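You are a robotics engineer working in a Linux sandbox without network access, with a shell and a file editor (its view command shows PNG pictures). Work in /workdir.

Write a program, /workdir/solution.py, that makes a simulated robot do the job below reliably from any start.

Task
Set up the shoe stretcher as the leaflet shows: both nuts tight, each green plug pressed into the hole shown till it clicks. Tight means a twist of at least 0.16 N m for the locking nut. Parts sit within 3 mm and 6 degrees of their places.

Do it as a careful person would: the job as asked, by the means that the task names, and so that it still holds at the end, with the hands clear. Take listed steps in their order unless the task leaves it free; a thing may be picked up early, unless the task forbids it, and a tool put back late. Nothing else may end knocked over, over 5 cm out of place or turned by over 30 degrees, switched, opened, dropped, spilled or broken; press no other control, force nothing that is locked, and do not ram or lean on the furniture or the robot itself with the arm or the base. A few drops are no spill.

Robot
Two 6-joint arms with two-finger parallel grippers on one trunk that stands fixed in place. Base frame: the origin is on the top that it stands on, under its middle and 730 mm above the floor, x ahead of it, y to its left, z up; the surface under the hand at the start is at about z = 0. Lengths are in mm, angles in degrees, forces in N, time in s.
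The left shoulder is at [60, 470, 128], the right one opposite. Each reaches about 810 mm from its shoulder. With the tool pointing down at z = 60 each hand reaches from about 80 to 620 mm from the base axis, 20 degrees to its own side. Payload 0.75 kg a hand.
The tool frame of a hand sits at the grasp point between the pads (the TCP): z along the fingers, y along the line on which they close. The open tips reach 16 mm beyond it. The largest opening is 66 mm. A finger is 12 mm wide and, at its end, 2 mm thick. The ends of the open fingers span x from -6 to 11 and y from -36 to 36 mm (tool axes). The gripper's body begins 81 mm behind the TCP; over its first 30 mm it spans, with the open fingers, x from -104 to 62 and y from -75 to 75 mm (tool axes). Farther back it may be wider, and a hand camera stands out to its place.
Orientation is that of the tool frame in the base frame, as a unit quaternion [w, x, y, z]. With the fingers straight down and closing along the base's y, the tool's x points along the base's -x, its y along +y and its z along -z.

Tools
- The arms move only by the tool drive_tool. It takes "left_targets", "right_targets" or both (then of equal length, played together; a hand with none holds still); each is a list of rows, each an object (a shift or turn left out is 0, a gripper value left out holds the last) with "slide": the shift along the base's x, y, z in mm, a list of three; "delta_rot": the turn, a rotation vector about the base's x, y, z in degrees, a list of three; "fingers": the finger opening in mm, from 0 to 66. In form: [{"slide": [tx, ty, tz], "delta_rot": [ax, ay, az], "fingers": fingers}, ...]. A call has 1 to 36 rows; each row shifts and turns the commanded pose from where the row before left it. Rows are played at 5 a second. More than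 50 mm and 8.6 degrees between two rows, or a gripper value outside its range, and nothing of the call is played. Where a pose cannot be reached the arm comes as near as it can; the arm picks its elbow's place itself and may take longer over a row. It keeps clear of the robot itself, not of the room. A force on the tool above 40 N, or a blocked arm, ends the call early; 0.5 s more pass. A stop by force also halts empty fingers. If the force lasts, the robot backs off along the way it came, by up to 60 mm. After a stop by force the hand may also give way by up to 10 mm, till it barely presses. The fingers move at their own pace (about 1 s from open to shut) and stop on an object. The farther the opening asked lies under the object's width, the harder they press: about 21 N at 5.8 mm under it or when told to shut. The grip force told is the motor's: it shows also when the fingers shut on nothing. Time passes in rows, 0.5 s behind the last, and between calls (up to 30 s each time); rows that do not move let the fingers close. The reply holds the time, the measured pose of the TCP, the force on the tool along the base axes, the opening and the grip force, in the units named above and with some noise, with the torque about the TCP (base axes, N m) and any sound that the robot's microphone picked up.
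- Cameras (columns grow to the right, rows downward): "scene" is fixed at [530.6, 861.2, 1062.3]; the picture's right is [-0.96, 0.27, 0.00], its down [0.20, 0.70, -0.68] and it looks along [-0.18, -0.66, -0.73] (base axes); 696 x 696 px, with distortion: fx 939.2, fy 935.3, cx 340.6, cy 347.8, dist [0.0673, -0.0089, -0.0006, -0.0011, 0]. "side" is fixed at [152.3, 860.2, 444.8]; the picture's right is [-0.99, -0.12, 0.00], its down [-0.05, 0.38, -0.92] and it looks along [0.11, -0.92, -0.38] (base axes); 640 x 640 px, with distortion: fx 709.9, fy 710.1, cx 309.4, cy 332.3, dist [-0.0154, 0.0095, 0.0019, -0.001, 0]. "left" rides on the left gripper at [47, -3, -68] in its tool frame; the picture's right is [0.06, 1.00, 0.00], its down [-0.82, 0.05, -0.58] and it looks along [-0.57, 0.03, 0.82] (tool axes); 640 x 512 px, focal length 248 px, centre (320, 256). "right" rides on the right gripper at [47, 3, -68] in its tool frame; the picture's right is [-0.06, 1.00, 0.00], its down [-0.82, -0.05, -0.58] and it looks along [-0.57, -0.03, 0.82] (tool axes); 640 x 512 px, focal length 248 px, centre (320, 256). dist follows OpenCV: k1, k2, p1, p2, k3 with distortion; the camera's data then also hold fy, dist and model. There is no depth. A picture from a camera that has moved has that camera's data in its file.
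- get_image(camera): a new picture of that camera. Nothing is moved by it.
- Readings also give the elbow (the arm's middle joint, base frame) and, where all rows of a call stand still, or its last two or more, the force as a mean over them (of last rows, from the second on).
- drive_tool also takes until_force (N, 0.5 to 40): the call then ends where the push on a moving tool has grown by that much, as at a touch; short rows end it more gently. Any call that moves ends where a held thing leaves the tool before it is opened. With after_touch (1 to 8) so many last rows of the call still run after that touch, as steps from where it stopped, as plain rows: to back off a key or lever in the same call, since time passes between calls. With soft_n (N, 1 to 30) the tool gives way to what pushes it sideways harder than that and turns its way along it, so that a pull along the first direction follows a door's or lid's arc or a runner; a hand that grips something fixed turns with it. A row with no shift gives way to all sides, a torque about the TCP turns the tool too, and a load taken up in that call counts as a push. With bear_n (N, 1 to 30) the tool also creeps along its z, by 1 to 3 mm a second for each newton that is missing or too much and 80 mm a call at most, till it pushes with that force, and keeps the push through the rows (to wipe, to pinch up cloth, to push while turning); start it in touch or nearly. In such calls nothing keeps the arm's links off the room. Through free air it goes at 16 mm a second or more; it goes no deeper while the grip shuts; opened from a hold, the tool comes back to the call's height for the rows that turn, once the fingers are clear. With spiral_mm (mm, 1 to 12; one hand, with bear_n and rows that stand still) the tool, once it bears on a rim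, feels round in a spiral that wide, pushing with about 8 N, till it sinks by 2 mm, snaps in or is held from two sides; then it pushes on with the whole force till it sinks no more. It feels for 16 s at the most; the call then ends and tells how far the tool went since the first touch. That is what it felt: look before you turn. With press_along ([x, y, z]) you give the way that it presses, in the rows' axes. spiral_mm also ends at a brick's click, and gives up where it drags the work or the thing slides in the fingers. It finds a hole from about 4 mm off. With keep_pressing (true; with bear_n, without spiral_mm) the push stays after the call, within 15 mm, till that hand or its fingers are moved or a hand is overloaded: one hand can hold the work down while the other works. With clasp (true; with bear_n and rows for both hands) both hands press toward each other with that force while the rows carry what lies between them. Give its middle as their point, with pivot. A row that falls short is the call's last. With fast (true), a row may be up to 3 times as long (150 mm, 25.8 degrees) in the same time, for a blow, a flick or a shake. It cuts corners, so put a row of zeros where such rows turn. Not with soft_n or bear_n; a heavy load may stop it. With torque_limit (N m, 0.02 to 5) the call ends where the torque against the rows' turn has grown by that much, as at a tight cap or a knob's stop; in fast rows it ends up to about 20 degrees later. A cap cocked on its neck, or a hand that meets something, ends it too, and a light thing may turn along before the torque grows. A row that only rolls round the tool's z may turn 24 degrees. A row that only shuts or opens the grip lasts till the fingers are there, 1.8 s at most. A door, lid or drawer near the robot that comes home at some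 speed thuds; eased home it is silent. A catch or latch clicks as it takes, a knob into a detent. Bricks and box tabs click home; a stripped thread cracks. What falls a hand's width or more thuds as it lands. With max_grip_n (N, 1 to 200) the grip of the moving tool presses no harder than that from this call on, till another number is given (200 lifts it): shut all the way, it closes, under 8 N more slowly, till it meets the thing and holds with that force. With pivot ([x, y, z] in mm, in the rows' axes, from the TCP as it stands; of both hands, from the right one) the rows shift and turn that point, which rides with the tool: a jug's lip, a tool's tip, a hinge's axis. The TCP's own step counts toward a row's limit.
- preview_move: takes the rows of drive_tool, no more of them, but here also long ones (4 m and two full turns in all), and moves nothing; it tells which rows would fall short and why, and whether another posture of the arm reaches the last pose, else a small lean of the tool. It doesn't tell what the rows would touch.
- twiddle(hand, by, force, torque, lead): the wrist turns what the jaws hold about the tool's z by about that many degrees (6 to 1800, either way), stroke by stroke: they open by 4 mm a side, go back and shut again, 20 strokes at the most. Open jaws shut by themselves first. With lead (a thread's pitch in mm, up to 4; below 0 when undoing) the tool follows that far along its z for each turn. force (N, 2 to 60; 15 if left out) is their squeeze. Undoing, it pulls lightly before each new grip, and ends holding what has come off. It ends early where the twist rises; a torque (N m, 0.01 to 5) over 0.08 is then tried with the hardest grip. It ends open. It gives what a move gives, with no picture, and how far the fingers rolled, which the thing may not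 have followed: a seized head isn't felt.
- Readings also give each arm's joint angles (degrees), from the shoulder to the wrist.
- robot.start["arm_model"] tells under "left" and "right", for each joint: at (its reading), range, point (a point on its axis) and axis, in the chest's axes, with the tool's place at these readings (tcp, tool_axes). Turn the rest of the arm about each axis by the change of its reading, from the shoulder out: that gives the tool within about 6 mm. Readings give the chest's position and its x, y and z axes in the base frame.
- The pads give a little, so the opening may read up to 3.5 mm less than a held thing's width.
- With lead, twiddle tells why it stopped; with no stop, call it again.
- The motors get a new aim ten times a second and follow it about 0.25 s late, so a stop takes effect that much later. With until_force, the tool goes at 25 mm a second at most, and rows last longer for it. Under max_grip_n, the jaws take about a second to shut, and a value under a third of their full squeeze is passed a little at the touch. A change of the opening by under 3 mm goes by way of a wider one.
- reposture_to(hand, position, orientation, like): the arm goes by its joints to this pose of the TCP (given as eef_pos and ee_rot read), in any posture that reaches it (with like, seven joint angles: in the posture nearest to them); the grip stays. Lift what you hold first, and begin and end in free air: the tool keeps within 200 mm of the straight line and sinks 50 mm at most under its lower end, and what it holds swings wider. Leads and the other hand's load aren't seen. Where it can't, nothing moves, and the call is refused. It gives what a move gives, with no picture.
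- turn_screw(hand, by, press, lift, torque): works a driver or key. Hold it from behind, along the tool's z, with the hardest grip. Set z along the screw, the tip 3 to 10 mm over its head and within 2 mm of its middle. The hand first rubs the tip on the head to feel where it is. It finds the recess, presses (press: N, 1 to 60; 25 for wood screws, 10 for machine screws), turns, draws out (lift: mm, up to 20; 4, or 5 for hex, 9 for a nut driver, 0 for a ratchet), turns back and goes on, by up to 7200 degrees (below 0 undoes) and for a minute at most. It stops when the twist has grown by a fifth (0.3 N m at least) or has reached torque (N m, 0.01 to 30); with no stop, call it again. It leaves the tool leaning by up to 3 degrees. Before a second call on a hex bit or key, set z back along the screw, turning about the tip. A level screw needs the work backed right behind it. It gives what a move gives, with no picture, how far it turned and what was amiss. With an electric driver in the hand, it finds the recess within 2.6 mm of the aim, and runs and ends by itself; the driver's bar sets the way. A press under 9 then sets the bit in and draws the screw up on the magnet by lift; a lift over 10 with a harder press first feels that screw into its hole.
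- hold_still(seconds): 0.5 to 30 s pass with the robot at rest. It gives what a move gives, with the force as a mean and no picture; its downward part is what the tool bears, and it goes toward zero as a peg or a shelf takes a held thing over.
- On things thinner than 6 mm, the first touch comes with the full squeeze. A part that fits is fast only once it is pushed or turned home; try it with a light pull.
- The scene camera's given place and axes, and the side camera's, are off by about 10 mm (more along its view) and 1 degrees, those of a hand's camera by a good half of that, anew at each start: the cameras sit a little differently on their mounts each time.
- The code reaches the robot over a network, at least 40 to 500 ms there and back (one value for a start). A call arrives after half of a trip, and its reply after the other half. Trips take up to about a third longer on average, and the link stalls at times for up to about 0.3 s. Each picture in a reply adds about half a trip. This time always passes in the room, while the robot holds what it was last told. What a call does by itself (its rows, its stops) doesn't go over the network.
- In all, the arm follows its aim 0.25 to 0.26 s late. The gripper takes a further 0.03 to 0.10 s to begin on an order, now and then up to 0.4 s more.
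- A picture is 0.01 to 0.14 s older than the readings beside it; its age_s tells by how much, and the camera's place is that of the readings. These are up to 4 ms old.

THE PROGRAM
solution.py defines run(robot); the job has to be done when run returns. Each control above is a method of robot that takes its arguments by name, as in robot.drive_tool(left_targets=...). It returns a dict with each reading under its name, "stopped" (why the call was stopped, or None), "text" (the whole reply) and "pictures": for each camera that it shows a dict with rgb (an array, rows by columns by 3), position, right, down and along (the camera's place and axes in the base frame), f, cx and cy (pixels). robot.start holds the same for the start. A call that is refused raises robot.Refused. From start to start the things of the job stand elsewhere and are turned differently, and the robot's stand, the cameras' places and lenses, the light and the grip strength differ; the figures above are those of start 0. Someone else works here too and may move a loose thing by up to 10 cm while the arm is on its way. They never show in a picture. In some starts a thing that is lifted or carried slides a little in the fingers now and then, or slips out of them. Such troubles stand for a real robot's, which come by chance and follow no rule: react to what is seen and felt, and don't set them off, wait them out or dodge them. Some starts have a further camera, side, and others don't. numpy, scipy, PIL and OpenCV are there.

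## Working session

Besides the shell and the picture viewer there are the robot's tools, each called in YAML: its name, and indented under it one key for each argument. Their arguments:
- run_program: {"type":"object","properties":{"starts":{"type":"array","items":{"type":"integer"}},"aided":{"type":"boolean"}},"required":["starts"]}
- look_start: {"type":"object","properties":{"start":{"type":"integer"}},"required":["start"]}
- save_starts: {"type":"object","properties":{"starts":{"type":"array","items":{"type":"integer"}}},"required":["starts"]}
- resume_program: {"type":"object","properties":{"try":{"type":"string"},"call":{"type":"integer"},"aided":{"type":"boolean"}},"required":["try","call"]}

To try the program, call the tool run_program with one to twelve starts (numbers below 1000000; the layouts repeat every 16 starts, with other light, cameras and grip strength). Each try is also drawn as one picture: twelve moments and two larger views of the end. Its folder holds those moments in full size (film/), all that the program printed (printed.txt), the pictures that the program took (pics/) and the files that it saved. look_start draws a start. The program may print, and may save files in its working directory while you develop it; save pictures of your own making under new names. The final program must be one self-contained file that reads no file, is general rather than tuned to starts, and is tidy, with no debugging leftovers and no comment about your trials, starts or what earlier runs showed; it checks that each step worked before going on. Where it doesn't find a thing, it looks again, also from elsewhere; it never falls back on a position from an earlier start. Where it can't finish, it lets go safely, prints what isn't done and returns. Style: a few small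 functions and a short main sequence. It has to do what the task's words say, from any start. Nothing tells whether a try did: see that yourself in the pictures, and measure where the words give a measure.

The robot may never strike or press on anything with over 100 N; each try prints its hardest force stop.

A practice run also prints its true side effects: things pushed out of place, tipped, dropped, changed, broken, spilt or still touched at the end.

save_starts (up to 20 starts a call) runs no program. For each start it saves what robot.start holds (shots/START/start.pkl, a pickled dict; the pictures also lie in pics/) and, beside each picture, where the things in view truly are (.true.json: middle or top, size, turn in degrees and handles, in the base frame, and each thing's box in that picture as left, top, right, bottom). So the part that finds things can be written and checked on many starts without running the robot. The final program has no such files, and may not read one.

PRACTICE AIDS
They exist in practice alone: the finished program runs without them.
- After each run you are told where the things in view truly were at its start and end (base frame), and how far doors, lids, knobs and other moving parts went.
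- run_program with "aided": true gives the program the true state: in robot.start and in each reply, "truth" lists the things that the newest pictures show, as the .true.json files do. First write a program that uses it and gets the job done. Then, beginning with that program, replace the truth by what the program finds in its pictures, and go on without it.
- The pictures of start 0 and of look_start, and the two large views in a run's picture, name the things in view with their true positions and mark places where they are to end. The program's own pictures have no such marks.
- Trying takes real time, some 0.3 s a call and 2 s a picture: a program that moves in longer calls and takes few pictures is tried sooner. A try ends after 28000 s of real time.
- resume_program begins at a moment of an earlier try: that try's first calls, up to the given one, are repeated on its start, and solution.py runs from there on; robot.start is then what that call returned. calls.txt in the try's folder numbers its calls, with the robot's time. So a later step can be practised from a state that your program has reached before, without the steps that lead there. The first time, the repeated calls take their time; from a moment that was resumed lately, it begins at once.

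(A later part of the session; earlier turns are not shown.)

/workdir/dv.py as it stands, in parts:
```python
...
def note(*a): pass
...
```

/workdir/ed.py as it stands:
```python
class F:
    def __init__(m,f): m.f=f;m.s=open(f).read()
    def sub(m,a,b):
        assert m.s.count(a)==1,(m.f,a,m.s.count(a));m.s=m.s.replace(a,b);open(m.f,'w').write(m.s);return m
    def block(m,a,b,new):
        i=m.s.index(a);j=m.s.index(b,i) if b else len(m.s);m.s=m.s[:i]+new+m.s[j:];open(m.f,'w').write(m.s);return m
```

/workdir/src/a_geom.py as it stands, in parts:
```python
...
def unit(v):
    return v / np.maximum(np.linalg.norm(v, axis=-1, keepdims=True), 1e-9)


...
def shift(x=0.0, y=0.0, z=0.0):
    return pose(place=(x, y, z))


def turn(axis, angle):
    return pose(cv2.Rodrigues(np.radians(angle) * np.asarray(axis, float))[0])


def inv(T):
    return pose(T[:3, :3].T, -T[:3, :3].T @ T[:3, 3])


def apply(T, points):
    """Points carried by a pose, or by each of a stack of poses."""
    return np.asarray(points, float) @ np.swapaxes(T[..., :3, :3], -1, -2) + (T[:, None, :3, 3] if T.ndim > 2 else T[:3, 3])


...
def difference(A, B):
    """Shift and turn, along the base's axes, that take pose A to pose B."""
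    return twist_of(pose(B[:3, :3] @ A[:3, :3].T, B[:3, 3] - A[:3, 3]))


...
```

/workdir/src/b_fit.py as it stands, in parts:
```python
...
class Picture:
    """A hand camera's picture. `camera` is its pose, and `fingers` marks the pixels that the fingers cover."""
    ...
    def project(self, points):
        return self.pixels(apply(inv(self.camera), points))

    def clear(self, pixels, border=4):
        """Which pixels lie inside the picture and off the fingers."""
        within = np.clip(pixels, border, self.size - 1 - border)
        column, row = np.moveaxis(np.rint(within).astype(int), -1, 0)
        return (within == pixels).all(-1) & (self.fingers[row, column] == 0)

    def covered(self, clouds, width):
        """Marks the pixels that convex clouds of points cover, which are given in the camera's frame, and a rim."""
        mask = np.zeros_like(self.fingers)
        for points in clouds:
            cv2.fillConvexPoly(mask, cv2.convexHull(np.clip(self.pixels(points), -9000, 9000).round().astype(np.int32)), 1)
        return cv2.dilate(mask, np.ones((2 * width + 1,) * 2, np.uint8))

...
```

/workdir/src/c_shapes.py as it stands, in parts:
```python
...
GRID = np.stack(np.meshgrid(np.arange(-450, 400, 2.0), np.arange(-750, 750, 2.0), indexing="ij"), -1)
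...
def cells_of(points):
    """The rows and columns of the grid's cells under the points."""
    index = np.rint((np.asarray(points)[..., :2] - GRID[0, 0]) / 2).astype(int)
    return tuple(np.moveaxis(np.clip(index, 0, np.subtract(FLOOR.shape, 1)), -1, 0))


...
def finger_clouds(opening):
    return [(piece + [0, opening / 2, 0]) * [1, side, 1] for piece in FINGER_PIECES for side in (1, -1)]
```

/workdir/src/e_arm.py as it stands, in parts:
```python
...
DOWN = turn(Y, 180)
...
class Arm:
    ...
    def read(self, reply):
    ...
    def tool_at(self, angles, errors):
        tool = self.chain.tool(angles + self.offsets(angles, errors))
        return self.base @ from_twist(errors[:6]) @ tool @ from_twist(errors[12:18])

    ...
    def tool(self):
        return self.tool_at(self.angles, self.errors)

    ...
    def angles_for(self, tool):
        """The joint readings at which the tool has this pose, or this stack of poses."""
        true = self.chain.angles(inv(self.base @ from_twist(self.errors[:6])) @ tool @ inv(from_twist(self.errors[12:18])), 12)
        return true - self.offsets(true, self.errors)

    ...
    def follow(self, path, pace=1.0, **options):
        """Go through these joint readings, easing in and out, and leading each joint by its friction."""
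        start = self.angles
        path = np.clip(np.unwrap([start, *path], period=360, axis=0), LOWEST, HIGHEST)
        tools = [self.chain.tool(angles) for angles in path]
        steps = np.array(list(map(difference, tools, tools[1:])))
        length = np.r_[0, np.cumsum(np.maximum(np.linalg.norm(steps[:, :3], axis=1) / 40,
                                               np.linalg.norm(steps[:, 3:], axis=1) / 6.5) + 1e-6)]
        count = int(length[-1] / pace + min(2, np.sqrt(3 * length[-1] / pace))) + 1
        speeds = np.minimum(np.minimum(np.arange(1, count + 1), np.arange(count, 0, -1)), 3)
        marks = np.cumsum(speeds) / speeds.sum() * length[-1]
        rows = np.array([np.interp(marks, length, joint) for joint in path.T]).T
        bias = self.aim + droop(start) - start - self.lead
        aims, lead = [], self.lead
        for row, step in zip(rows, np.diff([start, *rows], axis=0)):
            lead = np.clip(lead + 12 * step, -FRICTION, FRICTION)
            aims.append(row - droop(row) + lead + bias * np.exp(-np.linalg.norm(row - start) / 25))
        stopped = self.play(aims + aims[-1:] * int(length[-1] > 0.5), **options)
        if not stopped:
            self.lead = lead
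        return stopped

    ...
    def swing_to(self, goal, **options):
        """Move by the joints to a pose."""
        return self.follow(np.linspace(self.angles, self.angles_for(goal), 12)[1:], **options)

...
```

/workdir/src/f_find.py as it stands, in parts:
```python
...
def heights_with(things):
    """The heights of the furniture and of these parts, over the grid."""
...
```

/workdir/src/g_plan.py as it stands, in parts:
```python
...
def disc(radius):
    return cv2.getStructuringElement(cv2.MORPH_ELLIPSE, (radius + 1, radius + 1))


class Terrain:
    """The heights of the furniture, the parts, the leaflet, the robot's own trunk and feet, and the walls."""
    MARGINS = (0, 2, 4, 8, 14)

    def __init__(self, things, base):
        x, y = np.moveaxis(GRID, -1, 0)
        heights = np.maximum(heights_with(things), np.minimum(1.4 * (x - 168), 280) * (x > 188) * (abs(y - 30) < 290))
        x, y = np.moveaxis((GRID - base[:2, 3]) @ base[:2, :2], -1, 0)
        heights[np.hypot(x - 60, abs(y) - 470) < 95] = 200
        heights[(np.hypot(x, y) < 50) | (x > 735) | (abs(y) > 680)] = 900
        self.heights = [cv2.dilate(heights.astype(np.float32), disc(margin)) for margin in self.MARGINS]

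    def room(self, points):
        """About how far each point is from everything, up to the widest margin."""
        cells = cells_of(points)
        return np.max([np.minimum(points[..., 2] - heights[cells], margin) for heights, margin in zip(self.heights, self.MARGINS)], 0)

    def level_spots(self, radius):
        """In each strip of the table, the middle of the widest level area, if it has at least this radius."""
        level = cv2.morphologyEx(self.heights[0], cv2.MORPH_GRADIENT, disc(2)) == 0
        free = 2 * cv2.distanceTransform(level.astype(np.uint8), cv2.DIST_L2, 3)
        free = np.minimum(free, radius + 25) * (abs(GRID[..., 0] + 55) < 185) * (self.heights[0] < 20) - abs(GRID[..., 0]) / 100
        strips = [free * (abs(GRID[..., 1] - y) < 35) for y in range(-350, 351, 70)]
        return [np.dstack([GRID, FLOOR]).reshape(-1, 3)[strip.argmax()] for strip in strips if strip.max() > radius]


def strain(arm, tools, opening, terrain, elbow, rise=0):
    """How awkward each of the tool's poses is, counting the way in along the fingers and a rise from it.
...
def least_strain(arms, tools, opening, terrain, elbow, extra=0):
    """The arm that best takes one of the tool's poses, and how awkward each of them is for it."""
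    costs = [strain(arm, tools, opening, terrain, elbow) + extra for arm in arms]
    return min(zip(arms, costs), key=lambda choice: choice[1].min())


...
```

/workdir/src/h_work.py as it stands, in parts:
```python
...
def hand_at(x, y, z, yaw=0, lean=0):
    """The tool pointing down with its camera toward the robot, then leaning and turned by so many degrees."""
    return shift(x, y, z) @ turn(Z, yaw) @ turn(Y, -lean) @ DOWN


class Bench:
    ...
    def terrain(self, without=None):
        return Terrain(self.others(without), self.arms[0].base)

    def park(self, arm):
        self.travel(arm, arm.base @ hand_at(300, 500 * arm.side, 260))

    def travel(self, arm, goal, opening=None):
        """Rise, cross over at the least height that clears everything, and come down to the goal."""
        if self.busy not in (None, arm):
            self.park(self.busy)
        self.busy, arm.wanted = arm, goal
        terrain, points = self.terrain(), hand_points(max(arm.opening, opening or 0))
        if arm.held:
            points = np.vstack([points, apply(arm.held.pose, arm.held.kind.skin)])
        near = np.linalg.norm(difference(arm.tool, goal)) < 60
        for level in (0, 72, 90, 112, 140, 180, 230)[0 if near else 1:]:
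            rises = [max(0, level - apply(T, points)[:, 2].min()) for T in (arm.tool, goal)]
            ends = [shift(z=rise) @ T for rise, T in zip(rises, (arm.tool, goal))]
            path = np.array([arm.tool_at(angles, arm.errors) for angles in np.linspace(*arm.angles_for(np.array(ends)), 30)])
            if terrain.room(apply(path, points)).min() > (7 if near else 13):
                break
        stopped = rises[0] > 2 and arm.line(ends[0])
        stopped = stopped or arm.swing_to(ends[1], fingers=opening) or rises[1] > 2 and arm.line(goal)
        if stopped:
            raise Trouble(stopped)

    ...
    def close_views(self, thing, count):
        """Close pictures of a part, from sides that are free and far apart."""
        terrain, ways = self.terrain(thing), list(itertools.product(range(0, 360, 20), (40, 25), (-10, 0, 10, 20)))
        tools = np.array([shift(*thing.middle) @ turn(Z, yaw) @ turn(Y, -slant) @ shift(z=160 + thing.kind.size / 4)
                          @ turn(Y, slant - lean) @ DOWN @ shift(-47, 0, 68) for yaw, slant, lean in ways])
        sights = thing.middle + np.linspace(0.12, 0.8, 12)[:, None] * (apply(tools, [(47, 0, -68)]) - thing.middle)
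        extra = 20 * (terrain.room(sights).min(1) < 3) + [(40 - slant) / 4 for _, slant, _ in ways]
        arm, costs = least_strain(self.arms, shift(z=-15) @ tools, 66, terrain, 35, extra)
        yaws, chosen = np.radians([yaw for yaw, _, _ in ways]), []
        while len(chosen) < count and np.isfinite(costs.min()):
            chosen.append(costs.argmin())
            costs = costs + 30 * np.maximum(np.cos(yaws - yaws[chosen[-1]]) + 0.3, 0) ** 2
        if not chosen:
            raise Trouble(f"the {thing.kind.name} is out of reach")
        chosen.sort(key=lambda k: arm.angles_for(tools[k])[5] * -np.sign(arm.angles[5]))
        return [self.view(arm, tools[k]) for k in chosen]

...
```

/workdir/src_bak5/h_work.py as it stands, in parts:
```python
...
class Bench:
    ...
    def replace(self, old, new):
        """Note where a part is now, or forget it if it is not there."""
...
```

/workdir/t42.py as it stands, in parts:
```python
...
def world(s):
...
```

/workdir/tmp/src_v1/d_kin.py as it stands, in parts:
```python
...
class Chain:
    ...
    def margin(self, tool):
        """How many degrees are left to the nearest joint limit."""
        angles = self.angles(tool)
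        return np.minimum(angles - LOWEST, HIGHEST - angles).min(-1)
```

```bash
cd /workdir && python3 - <<'EOF'
from ed import F
F('src/g_plan.py').block('class Terrain:','    def level_spots','''class Terrain:
    """The heights of the furniture, the parts, the leaflet, the walls, and the robot's own trunk and feet."""
    MARGINS = (0, 2, 4, 8, 14)

    def __init__(self, things, base):
        x, y = np.moveaxis(GRID, -1, 0)
        heights = np.maximum(heights_with(things), np.minimum(1.4 * (x - 168), 280) * (x > 188) * (abs(y - 30) < 290))
        heights[(x > 380) | (abs(y) > 630)] = 900
        x, y = np.moveaxis((GRID - base[:2, 3]) @ base[:2, :2], -1, 0)
        heights[np.hypot(x - 60, abs(y) - 470) < 95] = 200
        heights[np.hypot(x, y) < 50] = 900
        self.heights = [cv2.dilate(heights.astype(np.float32), disc(margin)) for margin in self.MARGINS]

    def room(self, points):
        """About how far each point is from everything, a rail on the side wall included, up to the widest margin."""
        cells = cells_of(points)
        room = np.max([np.minimum(points[..., 2] - heights[cells], margin) for heights, margin in zip(self.heights, self.MARGINS)], 0)
        return np.minimum(room, np.maximum(565 - abs(points[..., 1]), 225 - points[..., 2]))

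''')
F('src/h_work.py').block('''        near = np.linalg.norm(difference(arm.tool, goal)) < 60''','''        stopped = rises[0] > 2''','''        near = np.linalg.norm(difference(arm.tool, goal)) < 60
        routes = []
        for level in (0, 72, 90, 112, 140, 180, 230)[0 if near else 1:]:
            rises = [max(0, level - apply(T, points)[:, 2].min()) for T in (arm.tool, goal)]
            ends = [shift(z=rise) @ T for rise, T in zip(rises, (arm.tool, goal))]
            path = np.array([arm.tool_at(angles, arm.errors) for angles in np.linspace(*arm.angles_for(np.array(ends)), 30)])
            routes.append((min(terrain.room(apply(path, points)).min(), 7 if near else 13), rises, ends))
        room, rises, ends = max(routes, key=lambda route: route[0])
        if room < 5: note("      TIGHT ROUTE %.0f" % room, np.round(rises), arm.tool[:3, 3].round(), goal[:3, 3].round())  #D
''').sub("hand_at(300, 500 * arm.side, 260))\n\n    def travel","hand_at(300, 470 * arm.side, 260))\n\n    def travel")
s=open('src/h_work.py').read().replace("hand_at(300, 500 * arm.side, 260)","hand_at(300, 470 * arm.side, 260)");open('src/h_work.py','w').write(s)
F('src/h_work.py').block('''        terrain, ways = self.terrain(thing), list(itertools.product(range(0, 360, 20), (40, 25)''','''        while len(chosen)''','''        terrain, ways = self.terrain(thing), np.array(list(itertools.product(range(0, 360, 20), (40, 25), (-10, 0, 10, 20), (0, 70))))
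        tools = np.array([shift(*thing.middle) @ turn(Z, yaw) @ turn(Y, -slant) @ shift(z=160 + thing.kind.size / 4 + farther)
                          @ turn(Y, slant - lean) @ DOWN @ shift(-47, 0, 68) for yaw, slant, lean, farther in ways])
        sights = thing.middle + np.linspace(0.12, 0.8, 12)[:, None] * (apply(tools, [(47, 0, -68)]) - thing.middle)
        extra = 20 * (terrain.room(sights).min(1) < 3) + (40 - ways[:, 1]) / 4 + ways[:, 3] / 8
        arm, costs = least_strain(self.arms, shift(z=-15) @ tools, 66, terrain, 35, extra)
        yaws, chosen = np.radians(ways[:, 0]), []
''')
F('src/e_arm.py').sub('''        tools = [self.chain.tool(angles) for angles in path]
''','''        path = np.vstack([path[0], *[np.linspace(a, b, int(abs(b - a).max() / 5) + 2)[1:] for a, b in zip(path, path[1:])]])
        tools = [self.chain.tool(angles) for angles in path]
''').sub("self.follow(np.linspace(self.angles, self.angles_for(goal), 12)[1:], **options)","self.follow(np.linspace(self.angles, self.angles_for(goal), 4)[1:], **options)")
EOF
cat > t51.py <<'EOF'
from dv import *
import t42
W=[t42.world(s) for s in (2,0,4)]
arm=W[0][0][1];p0=Picture(dict(rgb=np.zeros((512,640,3),'u1'),f=247.7,cx=320,cy=256));p0.fingers=p0.covered([apply(inv(arm.mount),c) for c in finger_clouds(66)],22)
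G=np.stack(np.meshgrid(np.arange(-270,200,12.),np.arange(-570,40,12.),[12.],indexing='ij'),-1)[:,:,0]
ok=np.hypot(G[...,0]+290,G[...,1]+415)>130
TER=[Terrain([],w[0][0].base) for w in W]
def cover(v):
    T=hand_at(v[0],-v[1],v[2],-v[3],v[4]);p0.camera=T@arm.mount;s=unit(G-p0.camera[:3,3])[...,2];d=np.linalg.norm(G-p0.camera[:3,3],axis=-1)
    return p0.clear(p0.project(G),25)*np.clip((-s-.55)/.3,0,1)*np.clip(380/d,0,1)
def feas(v):
    return all(np.isfinite(strain(w[0][i],hand_at(v[0],v[1]*sd,v[2],v[3]*sd,v[4])[None],66,t,30))[0] for w,t in zip(W,TER) for i,sd in ((1,-1),))
def show(V):
    c=np.max([cover(v) for v in V],0);print(V,[feas(v) for v in V],'min %.2f mean %.2f holes %.3f'%(c[ok].min(),c[ok].mean(),(c[ok]<.3).mean()));return cv2.resize((c*ok*255).astype('u1')[::-1,::-1],None,fx=6,fy=6,interpolation=0)
A=((-150, 110, 250, 0, -8), (60, 130, 250, 0, 0), (60, 390, 250, 0, 0), (-130, 370, 250, 0, -8));B=((-130, 140, 200, -150, 0), (110, 200, 210, -150, 10), (110, 430, 200, -150, 0), (-100, 330, 200, -150, 0))
ims=[show(A),show(B)]
rng=np.random.default_rng(0)
def score(C):
    c=np.max(C,0)[ok];return -((1-c)**3).mean()
for V,yl in ((list(A)+[(-50,450,230,0,0)],(-40,40)),(list(B)+[(0,450,200,-150,0)],(-160,-110))):
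    V=[np.array(v) for v in V];C=[cover(v) if feas(v) else 0*cover(v) for v in V]
    for it in range(2500):
        k=rng.integers(5);v=V[k]+rng.integers(-3,4,5)*[10,10,10,10,4]*(rng.random(5)<.5);v[2]=np.clip(v[2],180,260);v[3]=np.clip(v[3],*yl);v[4]=np.clip(v[4],-12,12)
        C2=C[:k]+[cover(v)]+C[k+1:]
        if score(C2)>score(C) and feas(v): V[k]=v;C=C2
    ims.append(show([tuple(v.tolist()) for v in V]))
cv2.imwrite('/tmp/m.png',np.hstack([np.pad(i,3,constant_values=128) for i in ims]))
EOF
python3 t51.py
```

```text
((-150, 110, 250, 0, -8), (60, 130, 250, 0, 0), (60, 390, 250, 0, 0), (-130, 370, 250, 0, -8)) [True, False, True, True] min 0.00 mean 0.86 holes 0.131
((-130, 140, 200, -150, 0), (110, 200, 210, -150, 10), (110, 430, 200, -150, 0), (-100, 330, 200, -150, 0)) [True, True, True, True] min 0.00 mean 0.79 holes 0.155
[(-130, 40, 250, 0, -12), (80, 120, 260, 0, 12), (60, 350, 260, -20, -8), (-140, 360, 260, 10, -12), (0, 460, 260, 0, -12)] [True, True, True, True, True] min 0.72 mean 0.99 holes 0.000
[(-120, 60, 260, -140, -12), (60, 160, 260, -160, -12), (160, 430, 260, -110, -12), (-200, 220, 260, -110, -12), (-70, 490, 260, -110, 0)] [True, True, True, True, True] min 0.69 mean 1.00 holes 0.000
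```

View /tmp/m.png

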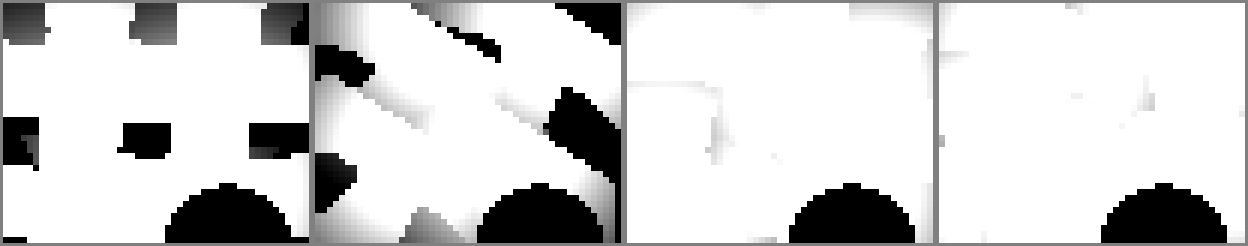

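```bash
cd /workdir && ls && ls src && wc -l src/*.py && cat mk.sh && cat exp.py
```

```text
ba.py
devlib.py
devlog.py
dl.sh
dv.py
ed.py
exp.py
geo.py
lay.py
mk.sh
mock.py
mock0.py
mont.py
pics
plot.py
runs
shots
sm.sh
solution.py
src
src_bak5
start0
t1.py
t10.py
t11.py
t12.py
t13.py
t14.py
t15.py
t16.py
t17.py
t18.py
t19.py
t2.py
t20.py
t21.py
t22.py
t23.py
t24.py
t25.py
t26.py
t27.py
t28.py
t29.py
t3.py
t30.py
t31.py
t32.py
t33.py
t34.py
t35.py
t36.py
t37.py
t38.py
t39.py
t4.py
t40.py
t41.py
t42.py
t43.py
t44.py
t45.py
t46.py
t47.py
t48.py
t49.py
t5.py
t50.py
t51.py
t6.py
t7.py
t8.py
t9.py
tl.sh
tmp
a_geom.py
b_fit.py
c_shapes.py
d_kin.py
e_arm.py
f_find.py
g_plan.py
h_work.py
i_main.py
   77 src/a_geom.py
  210 src/b_fit.py
  101 src/c_shapes.py
   33 src/d_kin.py
  269 src/e_arm.py
  193 src/f_find.py
  153 src/g_plan.py
  356 src/h_work.py
  117 src/i_main.py
 1509 total
cd /workdir; cat src/[a-y]_*.py devlog.py $1 > solution.py; python3 -c "import runpy;runpy.run_path('solution.py')"
CAP=2600
```

```bash
cd /workdir && cat src/a_geom.py src/b_fit.py
```

```text
import contextlib
import copy
import functools
import itertools

import cv2
import numpy as np
from scipy.spatial import ConvexHull
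from scipy.spatial.transform import Rotation

cv2.setNumThreads(1)
X, Y, Z = np.eye(3)


# ---------------------------------------------------------------- poses (4 x 4 matrices; mm and degrees)

def unit(v):
    return v / np.maximum(np.linalg.norm(v, axis=-1, keepdims=True), 1e-9)


def pose(rotation=np.eye(3), place=(0, 0, 0)):
    T = np.eye(4)
    T[:3, :3], T[:3, 3] = rotation, place
    return T


def shift(x=0.0, y=0.0, z=0.0):
    return pose(place=(x, y, z))


def turn(axis, angle):
    return pose(cv2.Rodrigues(np.radians(angle) * np.asarray(axis, float))[0])


def inv(T):
    return pose(T[:3, :3].T, -T[:3, :3].T @ T[:3, 3])


def apply(T, points):
    """Points carried by a pose, or by each of a stack of poses."""
    return np.asarray(points, float) @ np.swapaxes(T[..., :3, :3], -1, -2) + (T[:, None, :3, 3] if T.ndim > 2 else T[:3, 3])


def from_twist(twist):
    return shift(*twist[:3]) @ turn(twist[3:], 1)


def twist_of(T):
    return np.r_[T[:3, 3], Rotation.from_matrix(T[:3, :3]).as_rotvec(degrees=True)]


def difference(A, B):
    """Shift and turn, along the base's axes, that take pose A to pose B."""
    return twist_of(pose(B[:3, :3] @ A[:3, :3].T, B[:3, 3] - A[:3, 3]))


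def moved(T, twist):
    """Pose T shifted, and turned about its own origin, along the base's axes."""
    return pose(turn(twist[3:], 1)[:3, :3] @ T[:3, :3], T[:3, 3] + twist[:3])


def angle_between(a, b):
    return np.degrees(np.arccos(np.clip(unit(a) @ unit(b), -1, 1)))


def swing(a, b):
    """The shortest turn that takes direction a to direction b."""
    axis = np.cross(a, b)
    if np.linalg.norm(axis) < 1e-6:
        axis = np.cross(a, X if abs(unit(a)[0]) < 0.9 else Y)
    return turn(unit(axis), angle_between(a, b))


def heading(v):
    return np.degrees(np.arctan2(v[1], v[0]))


# ---------------------------------------------------------------- fitting shapes to the edges in a picture

# How a thing differs from what is around it, as weights on the six `traits` of a colour.
GREEN, BLUE, YELLOW, RED = (-0.5, 1, -0.5, 0, 0, 0), (-1, 0, 1, 0, 0, 0), (1, 0, -1, 0, 0, 0), (1, -1, 0, 0, 0, 0)
DARK, PALE, BRASS, PLAIN = (0, 0, 0, -0.1, 0, 0), (0, 0, 0, 0, 0.12, 0), (0, 0, 0, 0, 0, 0.5), (0, 0, 0, 0, 0, 0)
CONTRAST = np.array([[0.33, 0.33, 0.33], [1.2, -1.2, 0], [0.5, 0.5, -1]], np.float32)


class Solid:
    """A convex piece. It shows its silhouette and its creases that are sharper than `crease` degrees."""

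    def __init__(self, points, tint=PLAIN, crease=180):
        hull = ConvexHull(points)
        face, corner = np.nonzero(hull.neighbors > np.arange(len(hull.neighbors))[:, None])
        normals = np.stack([hull.equations[face, :3], hull.equations[hull.neighbors[face, corner], :3]], 1)
        ends = hull.points[np.stack([hull.simplices[face, (corner + k) % 3] for k in (1, 2)], 1)]
        bend = (normals[:, 0] * normals[:, 1]).sum(1)
        real = bend < 0.99999
        self.ends, self.normals, self.sharp = ends[real], normals[real], bend[real] < np.cos(np.radians(crease))
        self.points, self.tint = hull.points[hull.vertices], tint
        self.planes = np.unique(hull.equations.round(4), axis=0)

    def edges(self, eye):
        """The edges that face the eye: their ends, a direction that points out of the piece, and their tints."""
        facing = ((eye - self.ends[:, :1]) * self.normals).sum(2) > 0
        rim = facing[:, 0] != facing[:, 1]
        seen = rim | (self.sharp & facing[:, 0])
        return self.ends[seen], self.normals[seen].sum(1), np.outer(rim[seen], self.tint)


class Mark:
    """A line on a surface, seen from within `cone` degrees of `normal`. A loop has the tint on its inside."""
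    planes = None

    def __init__(self, points, normal, tint=PLAIN, cone=80, inside=None):
        self.points = np.asarray(points, float)
        self.ends = np.stack([self.points[:-1], self.points[1:]], 1)
        self.outward = self.ends.mean(1) - (self.points.mean(0) if inside is None else inside)
        self.normal, self.tint, self.least = unit(np.asarray(normal, float)), tint, np.cos(np.radians(cone))

    def edges(self, eye):
        seen = unit(eye - self.ends[:, 0]) @ self.normal > self.least
        return self.ends[seen], self.outward[seen], np.tile(self.tint, (seen.sum(), 1))


def hidden(planes, eye, points, margin):
    """Which points lie in or behind a convex piece that is grown by the margin."""
    at_eye = planes[:, :3] @ eye + planes[:, 3] - margin
    at_point = points @ planes[:, :3].T + planes[:, 3] - margin
    with np.errstate(divide="ignore", invalid="ignore"):
        crossing = at_eye / (at_eye - at_point)
    enter = np.where(at_eye > 0, np.where(at_point < 0, crossing, 9), 0).max(1)
    leave = np.where((at_eye <= 0) & (at_point > 0), crossing, 1).min(1)
    return enter < leave


class Picture:
    """A hand camera's picture. `camera` is its pose, and `fingers` marks the pixels that the fingers cover."""

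    def __init__(self, data, gain=1.0):
        self.rgb = data["rgb"].astype(np.float32) * np.float32(gain)
        self.f, self.centre = data["f"], np.array([data["cx"], data["cy"]]) - 0.5
        self.size = np.array(self.rgb.shape[1::-1])
        self.fingers = np.zeros(self.rgb.shape[:2], np.uint8)
        self.camera, self.located = np.eye(4), False

    def pixels(self, points):
        """Where points that are given in the camera's frame show."""
        return points[..., :2] / np.maximum(points[..., 2:], 1.0) * self.f + self.centre

    def project(self, points):
        return self.pixels(apply(inv(self.camera), points))

    def clear(self, pixels, border=4):
        """Which pixels lie inside the picture and off the fingers."""
        within = np.clip(pixels, border, self.size - 1 - border)
        column, row = np.moveaxis(np.rint(within).astype(int), -1, 0)
        return (within == pixels).all(-1) & (self.fingers[row, column] == 0)

    def covered(self, clouds, width):
        """Marks the pixels that convex clouds of points cover, which are given in the camera's frame, and a rim."""
        mask = np.zeros_like(self.fingers)
        for points in clouds:
            cv2.fillConvexPoly(mask, cv2.convexHull(np.clip(self.pixels(points), -9000, 9000).round().astype(np.int32)), 1)
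        return cv2.dilate(mask, np.ones((2 * width + 1,) * 2, np.uint8))

    def sample(self, pixels):
        pixels = np.atleast_2d(pixels).astype(np.float32)
        grid = pixels if pixels.ndim == 3 else pixels[None]
        return cv2.remap(self.rgb, grid, None, cv2.INTER_LINEAR, borderMode=cv2.BORDER_REPLICATE).reshape(
            pixels.shape[:-1] + (3,))


def traits(rgb):
    """A colour's shares of red, green and blue, its brightness, and how much it looks like pale wood and like brass."""
    total = rgb.sum(-1, keepdims=True) + 30
    red, yellow = np.moveaxis(-np.diff(np.log(rgb + 5), axis=-1), -1, 0)[..., None]
    pale = np.clip((yellow - 0.14) / 0.1, 0, 1) * np.clip((0.24 - red) / 0.06, 0, 1) * (red > -0.1)
    brass = np.clip((yellow - 0.55) / 0.4, 0, 1) * (red > 0) * (red < 0.7 * yellow)
    return np.concatenate([(rgb + 10) / total, np.log(total / 330), pale, brass], -1)


def outline(picture, shape, seen_as, screens=(), most=500):
    """Points on the visible edges of a shape whose pose in the camera's frame is `seen_as`.

    `screens` are pairs of a piece and its pose in the camera's frame that may stand in front.
    Returns the points, the edges' outward normals in the picture, and their tints."""
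    eye = inv(seen_as)[:3, 3]
    found = [piece.edges(eye) for piece in shape]
    ends, outward, tints = (np.concatenate(part) for part in zip(*found))
    on_solid = np.repeat([piece.planes is not None for piece in shape], [len(part[0]) for part in found])
    along, sight = ends[:, 1] - ends[:, 0], ends.mean(1) - eye
    across = np.cross(along, sight)
    length = np.linalg.norm(across, axis=1) / np.maximum((sight ** 2).sum(1), 60.0 ** 2) * picture.f
    total = np.cumsum(length)
    marks = np.arange(1.0, total[-1], 2.5) if len(total) else np.zeros(0)
    edge = np.searchsorted(total, marks)
    points = ends[edge, 1] - along[edge] * ((total[edge] - marks) / length[edge])[:, None]
    in_camera = apply(seen_as, points)
    keep = np.flatnonzero((in_camera[:, 2] > 15) & picture.clear(picture.pixels(in_camera)))
    keep = keep[::len(keep) // most + 1]
    for piece in shape:
        if piece.planes is not None:
            keep = keep[~(on_solid[edge[keep]] & hidden(piece.planes, eye, points[keep], -0.3))]
    for piece, place in screens:
        keep = keep[~hidden(piece.planes, inv(place)[:3, 3], apply(inv(place), in_camera[keep]), 1.0)]
    edge = edge[keep]
    normals = across[edge] * np.where((across[edge] * outward[edge]).sum(1) < 0, -1, 1)[:, None]
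    return points[keep], unit((normals @ seen_as[:3, :3].T)[:, :2]), tints[edge]


def edge_candidates(picture, pixels, normals, tints, reach, count=4):
    """The likeliest edges within reach of each pixel along its normal: how far off they are, and their weights."""
    step = 0.5 if reach < 8 else 1.0
    side = int(2 / step)
    offsets = np.arange(-np.ceil(reach) - 3, np.ceil(reach) + 3.1, step)
    line = pixels[:, None] + offsets[:, None] * normals[:, None]
    tangents = (normals[:, ::-1] * [1, -1])[:, None]
    colours = sum(picture.sample(line + k * tangents) for k in (-1, 0, 1)) / 3
    slope = cv2.Sobel(colours, -1, 1, 0, ksize=1) @ CONTRAST.T / (2 * step)
    slope = np.linalg.norm(cv2.GaussianBlur(slope, (3, 1), 0), axis=2)
    middle, before, after = slope[:, side:-side], slope[:, side - 1:-side - 1], slope[:, side + 1:1 - side]
    look = traits(colours)
    change = ((look[:, :-2 * side] - look[:, 2 * side:]) * tints[:, None]).sum(2)
    weight = np.clip((middle - 1.0) / (3 + 0.05 * colours[:, side:-side].mean(2)), 0, 1.5) ** 0.7
    weight *= np.where(tints.any(1)[:, None], np.clip(0.2 + change / 0.03, 0.02, 1), 0.5)
    weight *= (middle > before) & (middle >= after) & picture.clear(line[:, side:-side], 2)
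    where = offsets[side:-side] + 0.5 * step * (before - after) / np.minimum(before - 2 * middle + after, -1e-6)
    best = np.argsort(-weight, 1)[:, :count]
    return np.take_along_axis(where, best, 1), np.take_along_axis(weight, best, 1)


class Sight:
    """One shape in one picture; its pose in the camera's frame is `before @ correction @ after`."""

    def __init__(self, picture, shape, before, after=np.eye(4), screens=(), most=500):
        self.picture, self.shape, self.before, self.after = picture, shape, before, after
        self.screens, self.most = screens, most

    def measure(self, correction, reach):
        seen_as = self.before @ correction @ self.after
        points, self.normals, tints = outline(self.picture, self.shape, seen_as, self.screens, self.most)
        self.points, self.pixels = apply(self.after, points), self.picture.pixels(apply(seen_as, points))
        self.tinted = tints.any(1)
        if len(points):
            self.offsets, self.weights = edge_candidates(self.picture, self.pixels, self.normals, tints, reach)
        return len(points)

    def equations(self, correction, spread):
        """Each edge point's slope, gap to the edges near it, and weight."""
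        T = self.before @ correction
        points = apply(T, self.points)
        gaps = self.offsets - ((self.picture.pixels(points) - self.pixels) * self.normals).sum(1)[:, None]
        weights = self.weights * np.exp(-0.5 * (gaps / spread) ** 2)
        total = weights.sum(1)
        depth = np.maximum(points[:, 2:], 1.0)
        slope = np.c_[self.normals, -(self.normals * points[:, :2] / depth).sum(1)] * self.picture.f / depth
        slope = slope @ T[:3, :3]
        slope = np.c_[slope, np.radians(np.cross(self.points, slope))]
        return slope, (weights * gaps).sum(1) / (total + 1e-9), total / (total + 0.25)


def spread_of(*sigmas):
    return np.diag(np.square(np.array(sigmas, float)))


class Fit:
    """The correction that best lays the sights on their pictures' edges, given its expected covariance.

    `support` is the share of edge points that found an edge, and `certainty` the inverse covariance."""

    def __init__(self, sights, covariance, reaches):
        self.correction, self.support, self.count = np.eye(4), 0.0, 0
        self.certainty = np.zeros((6, 6))
        prior = np.linalg.inv(covariance)
        for reach in reaches:
            live = [sight for sight in sights if sight.measure(self.correction, reach)]
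            if not live:
                self.support, self.count = 0.0, 0
                return
            for spread in np.maximum(reach * np.array([0.6, 0.45, 0.33, 0.25, 0.18, 0.13]), 0.7):
                parts = [sight.equations(self.correction, spread) for sight in live]
                slope, gap, weight = (np.concatenate(part) for part in zip(*parts))
                weighted = slope.T * weight / (4 * spread ** 2)
                self.certainty = weighted @ slope
                step = np.linalg.solve(self.certainty + prior, weighted @ gap - prior @ twist_of(self.correction))
                self.correction = self.correction @ from_twist(step)
            self.support, self.count = weight.mean() / 0.8, len(weight)
```

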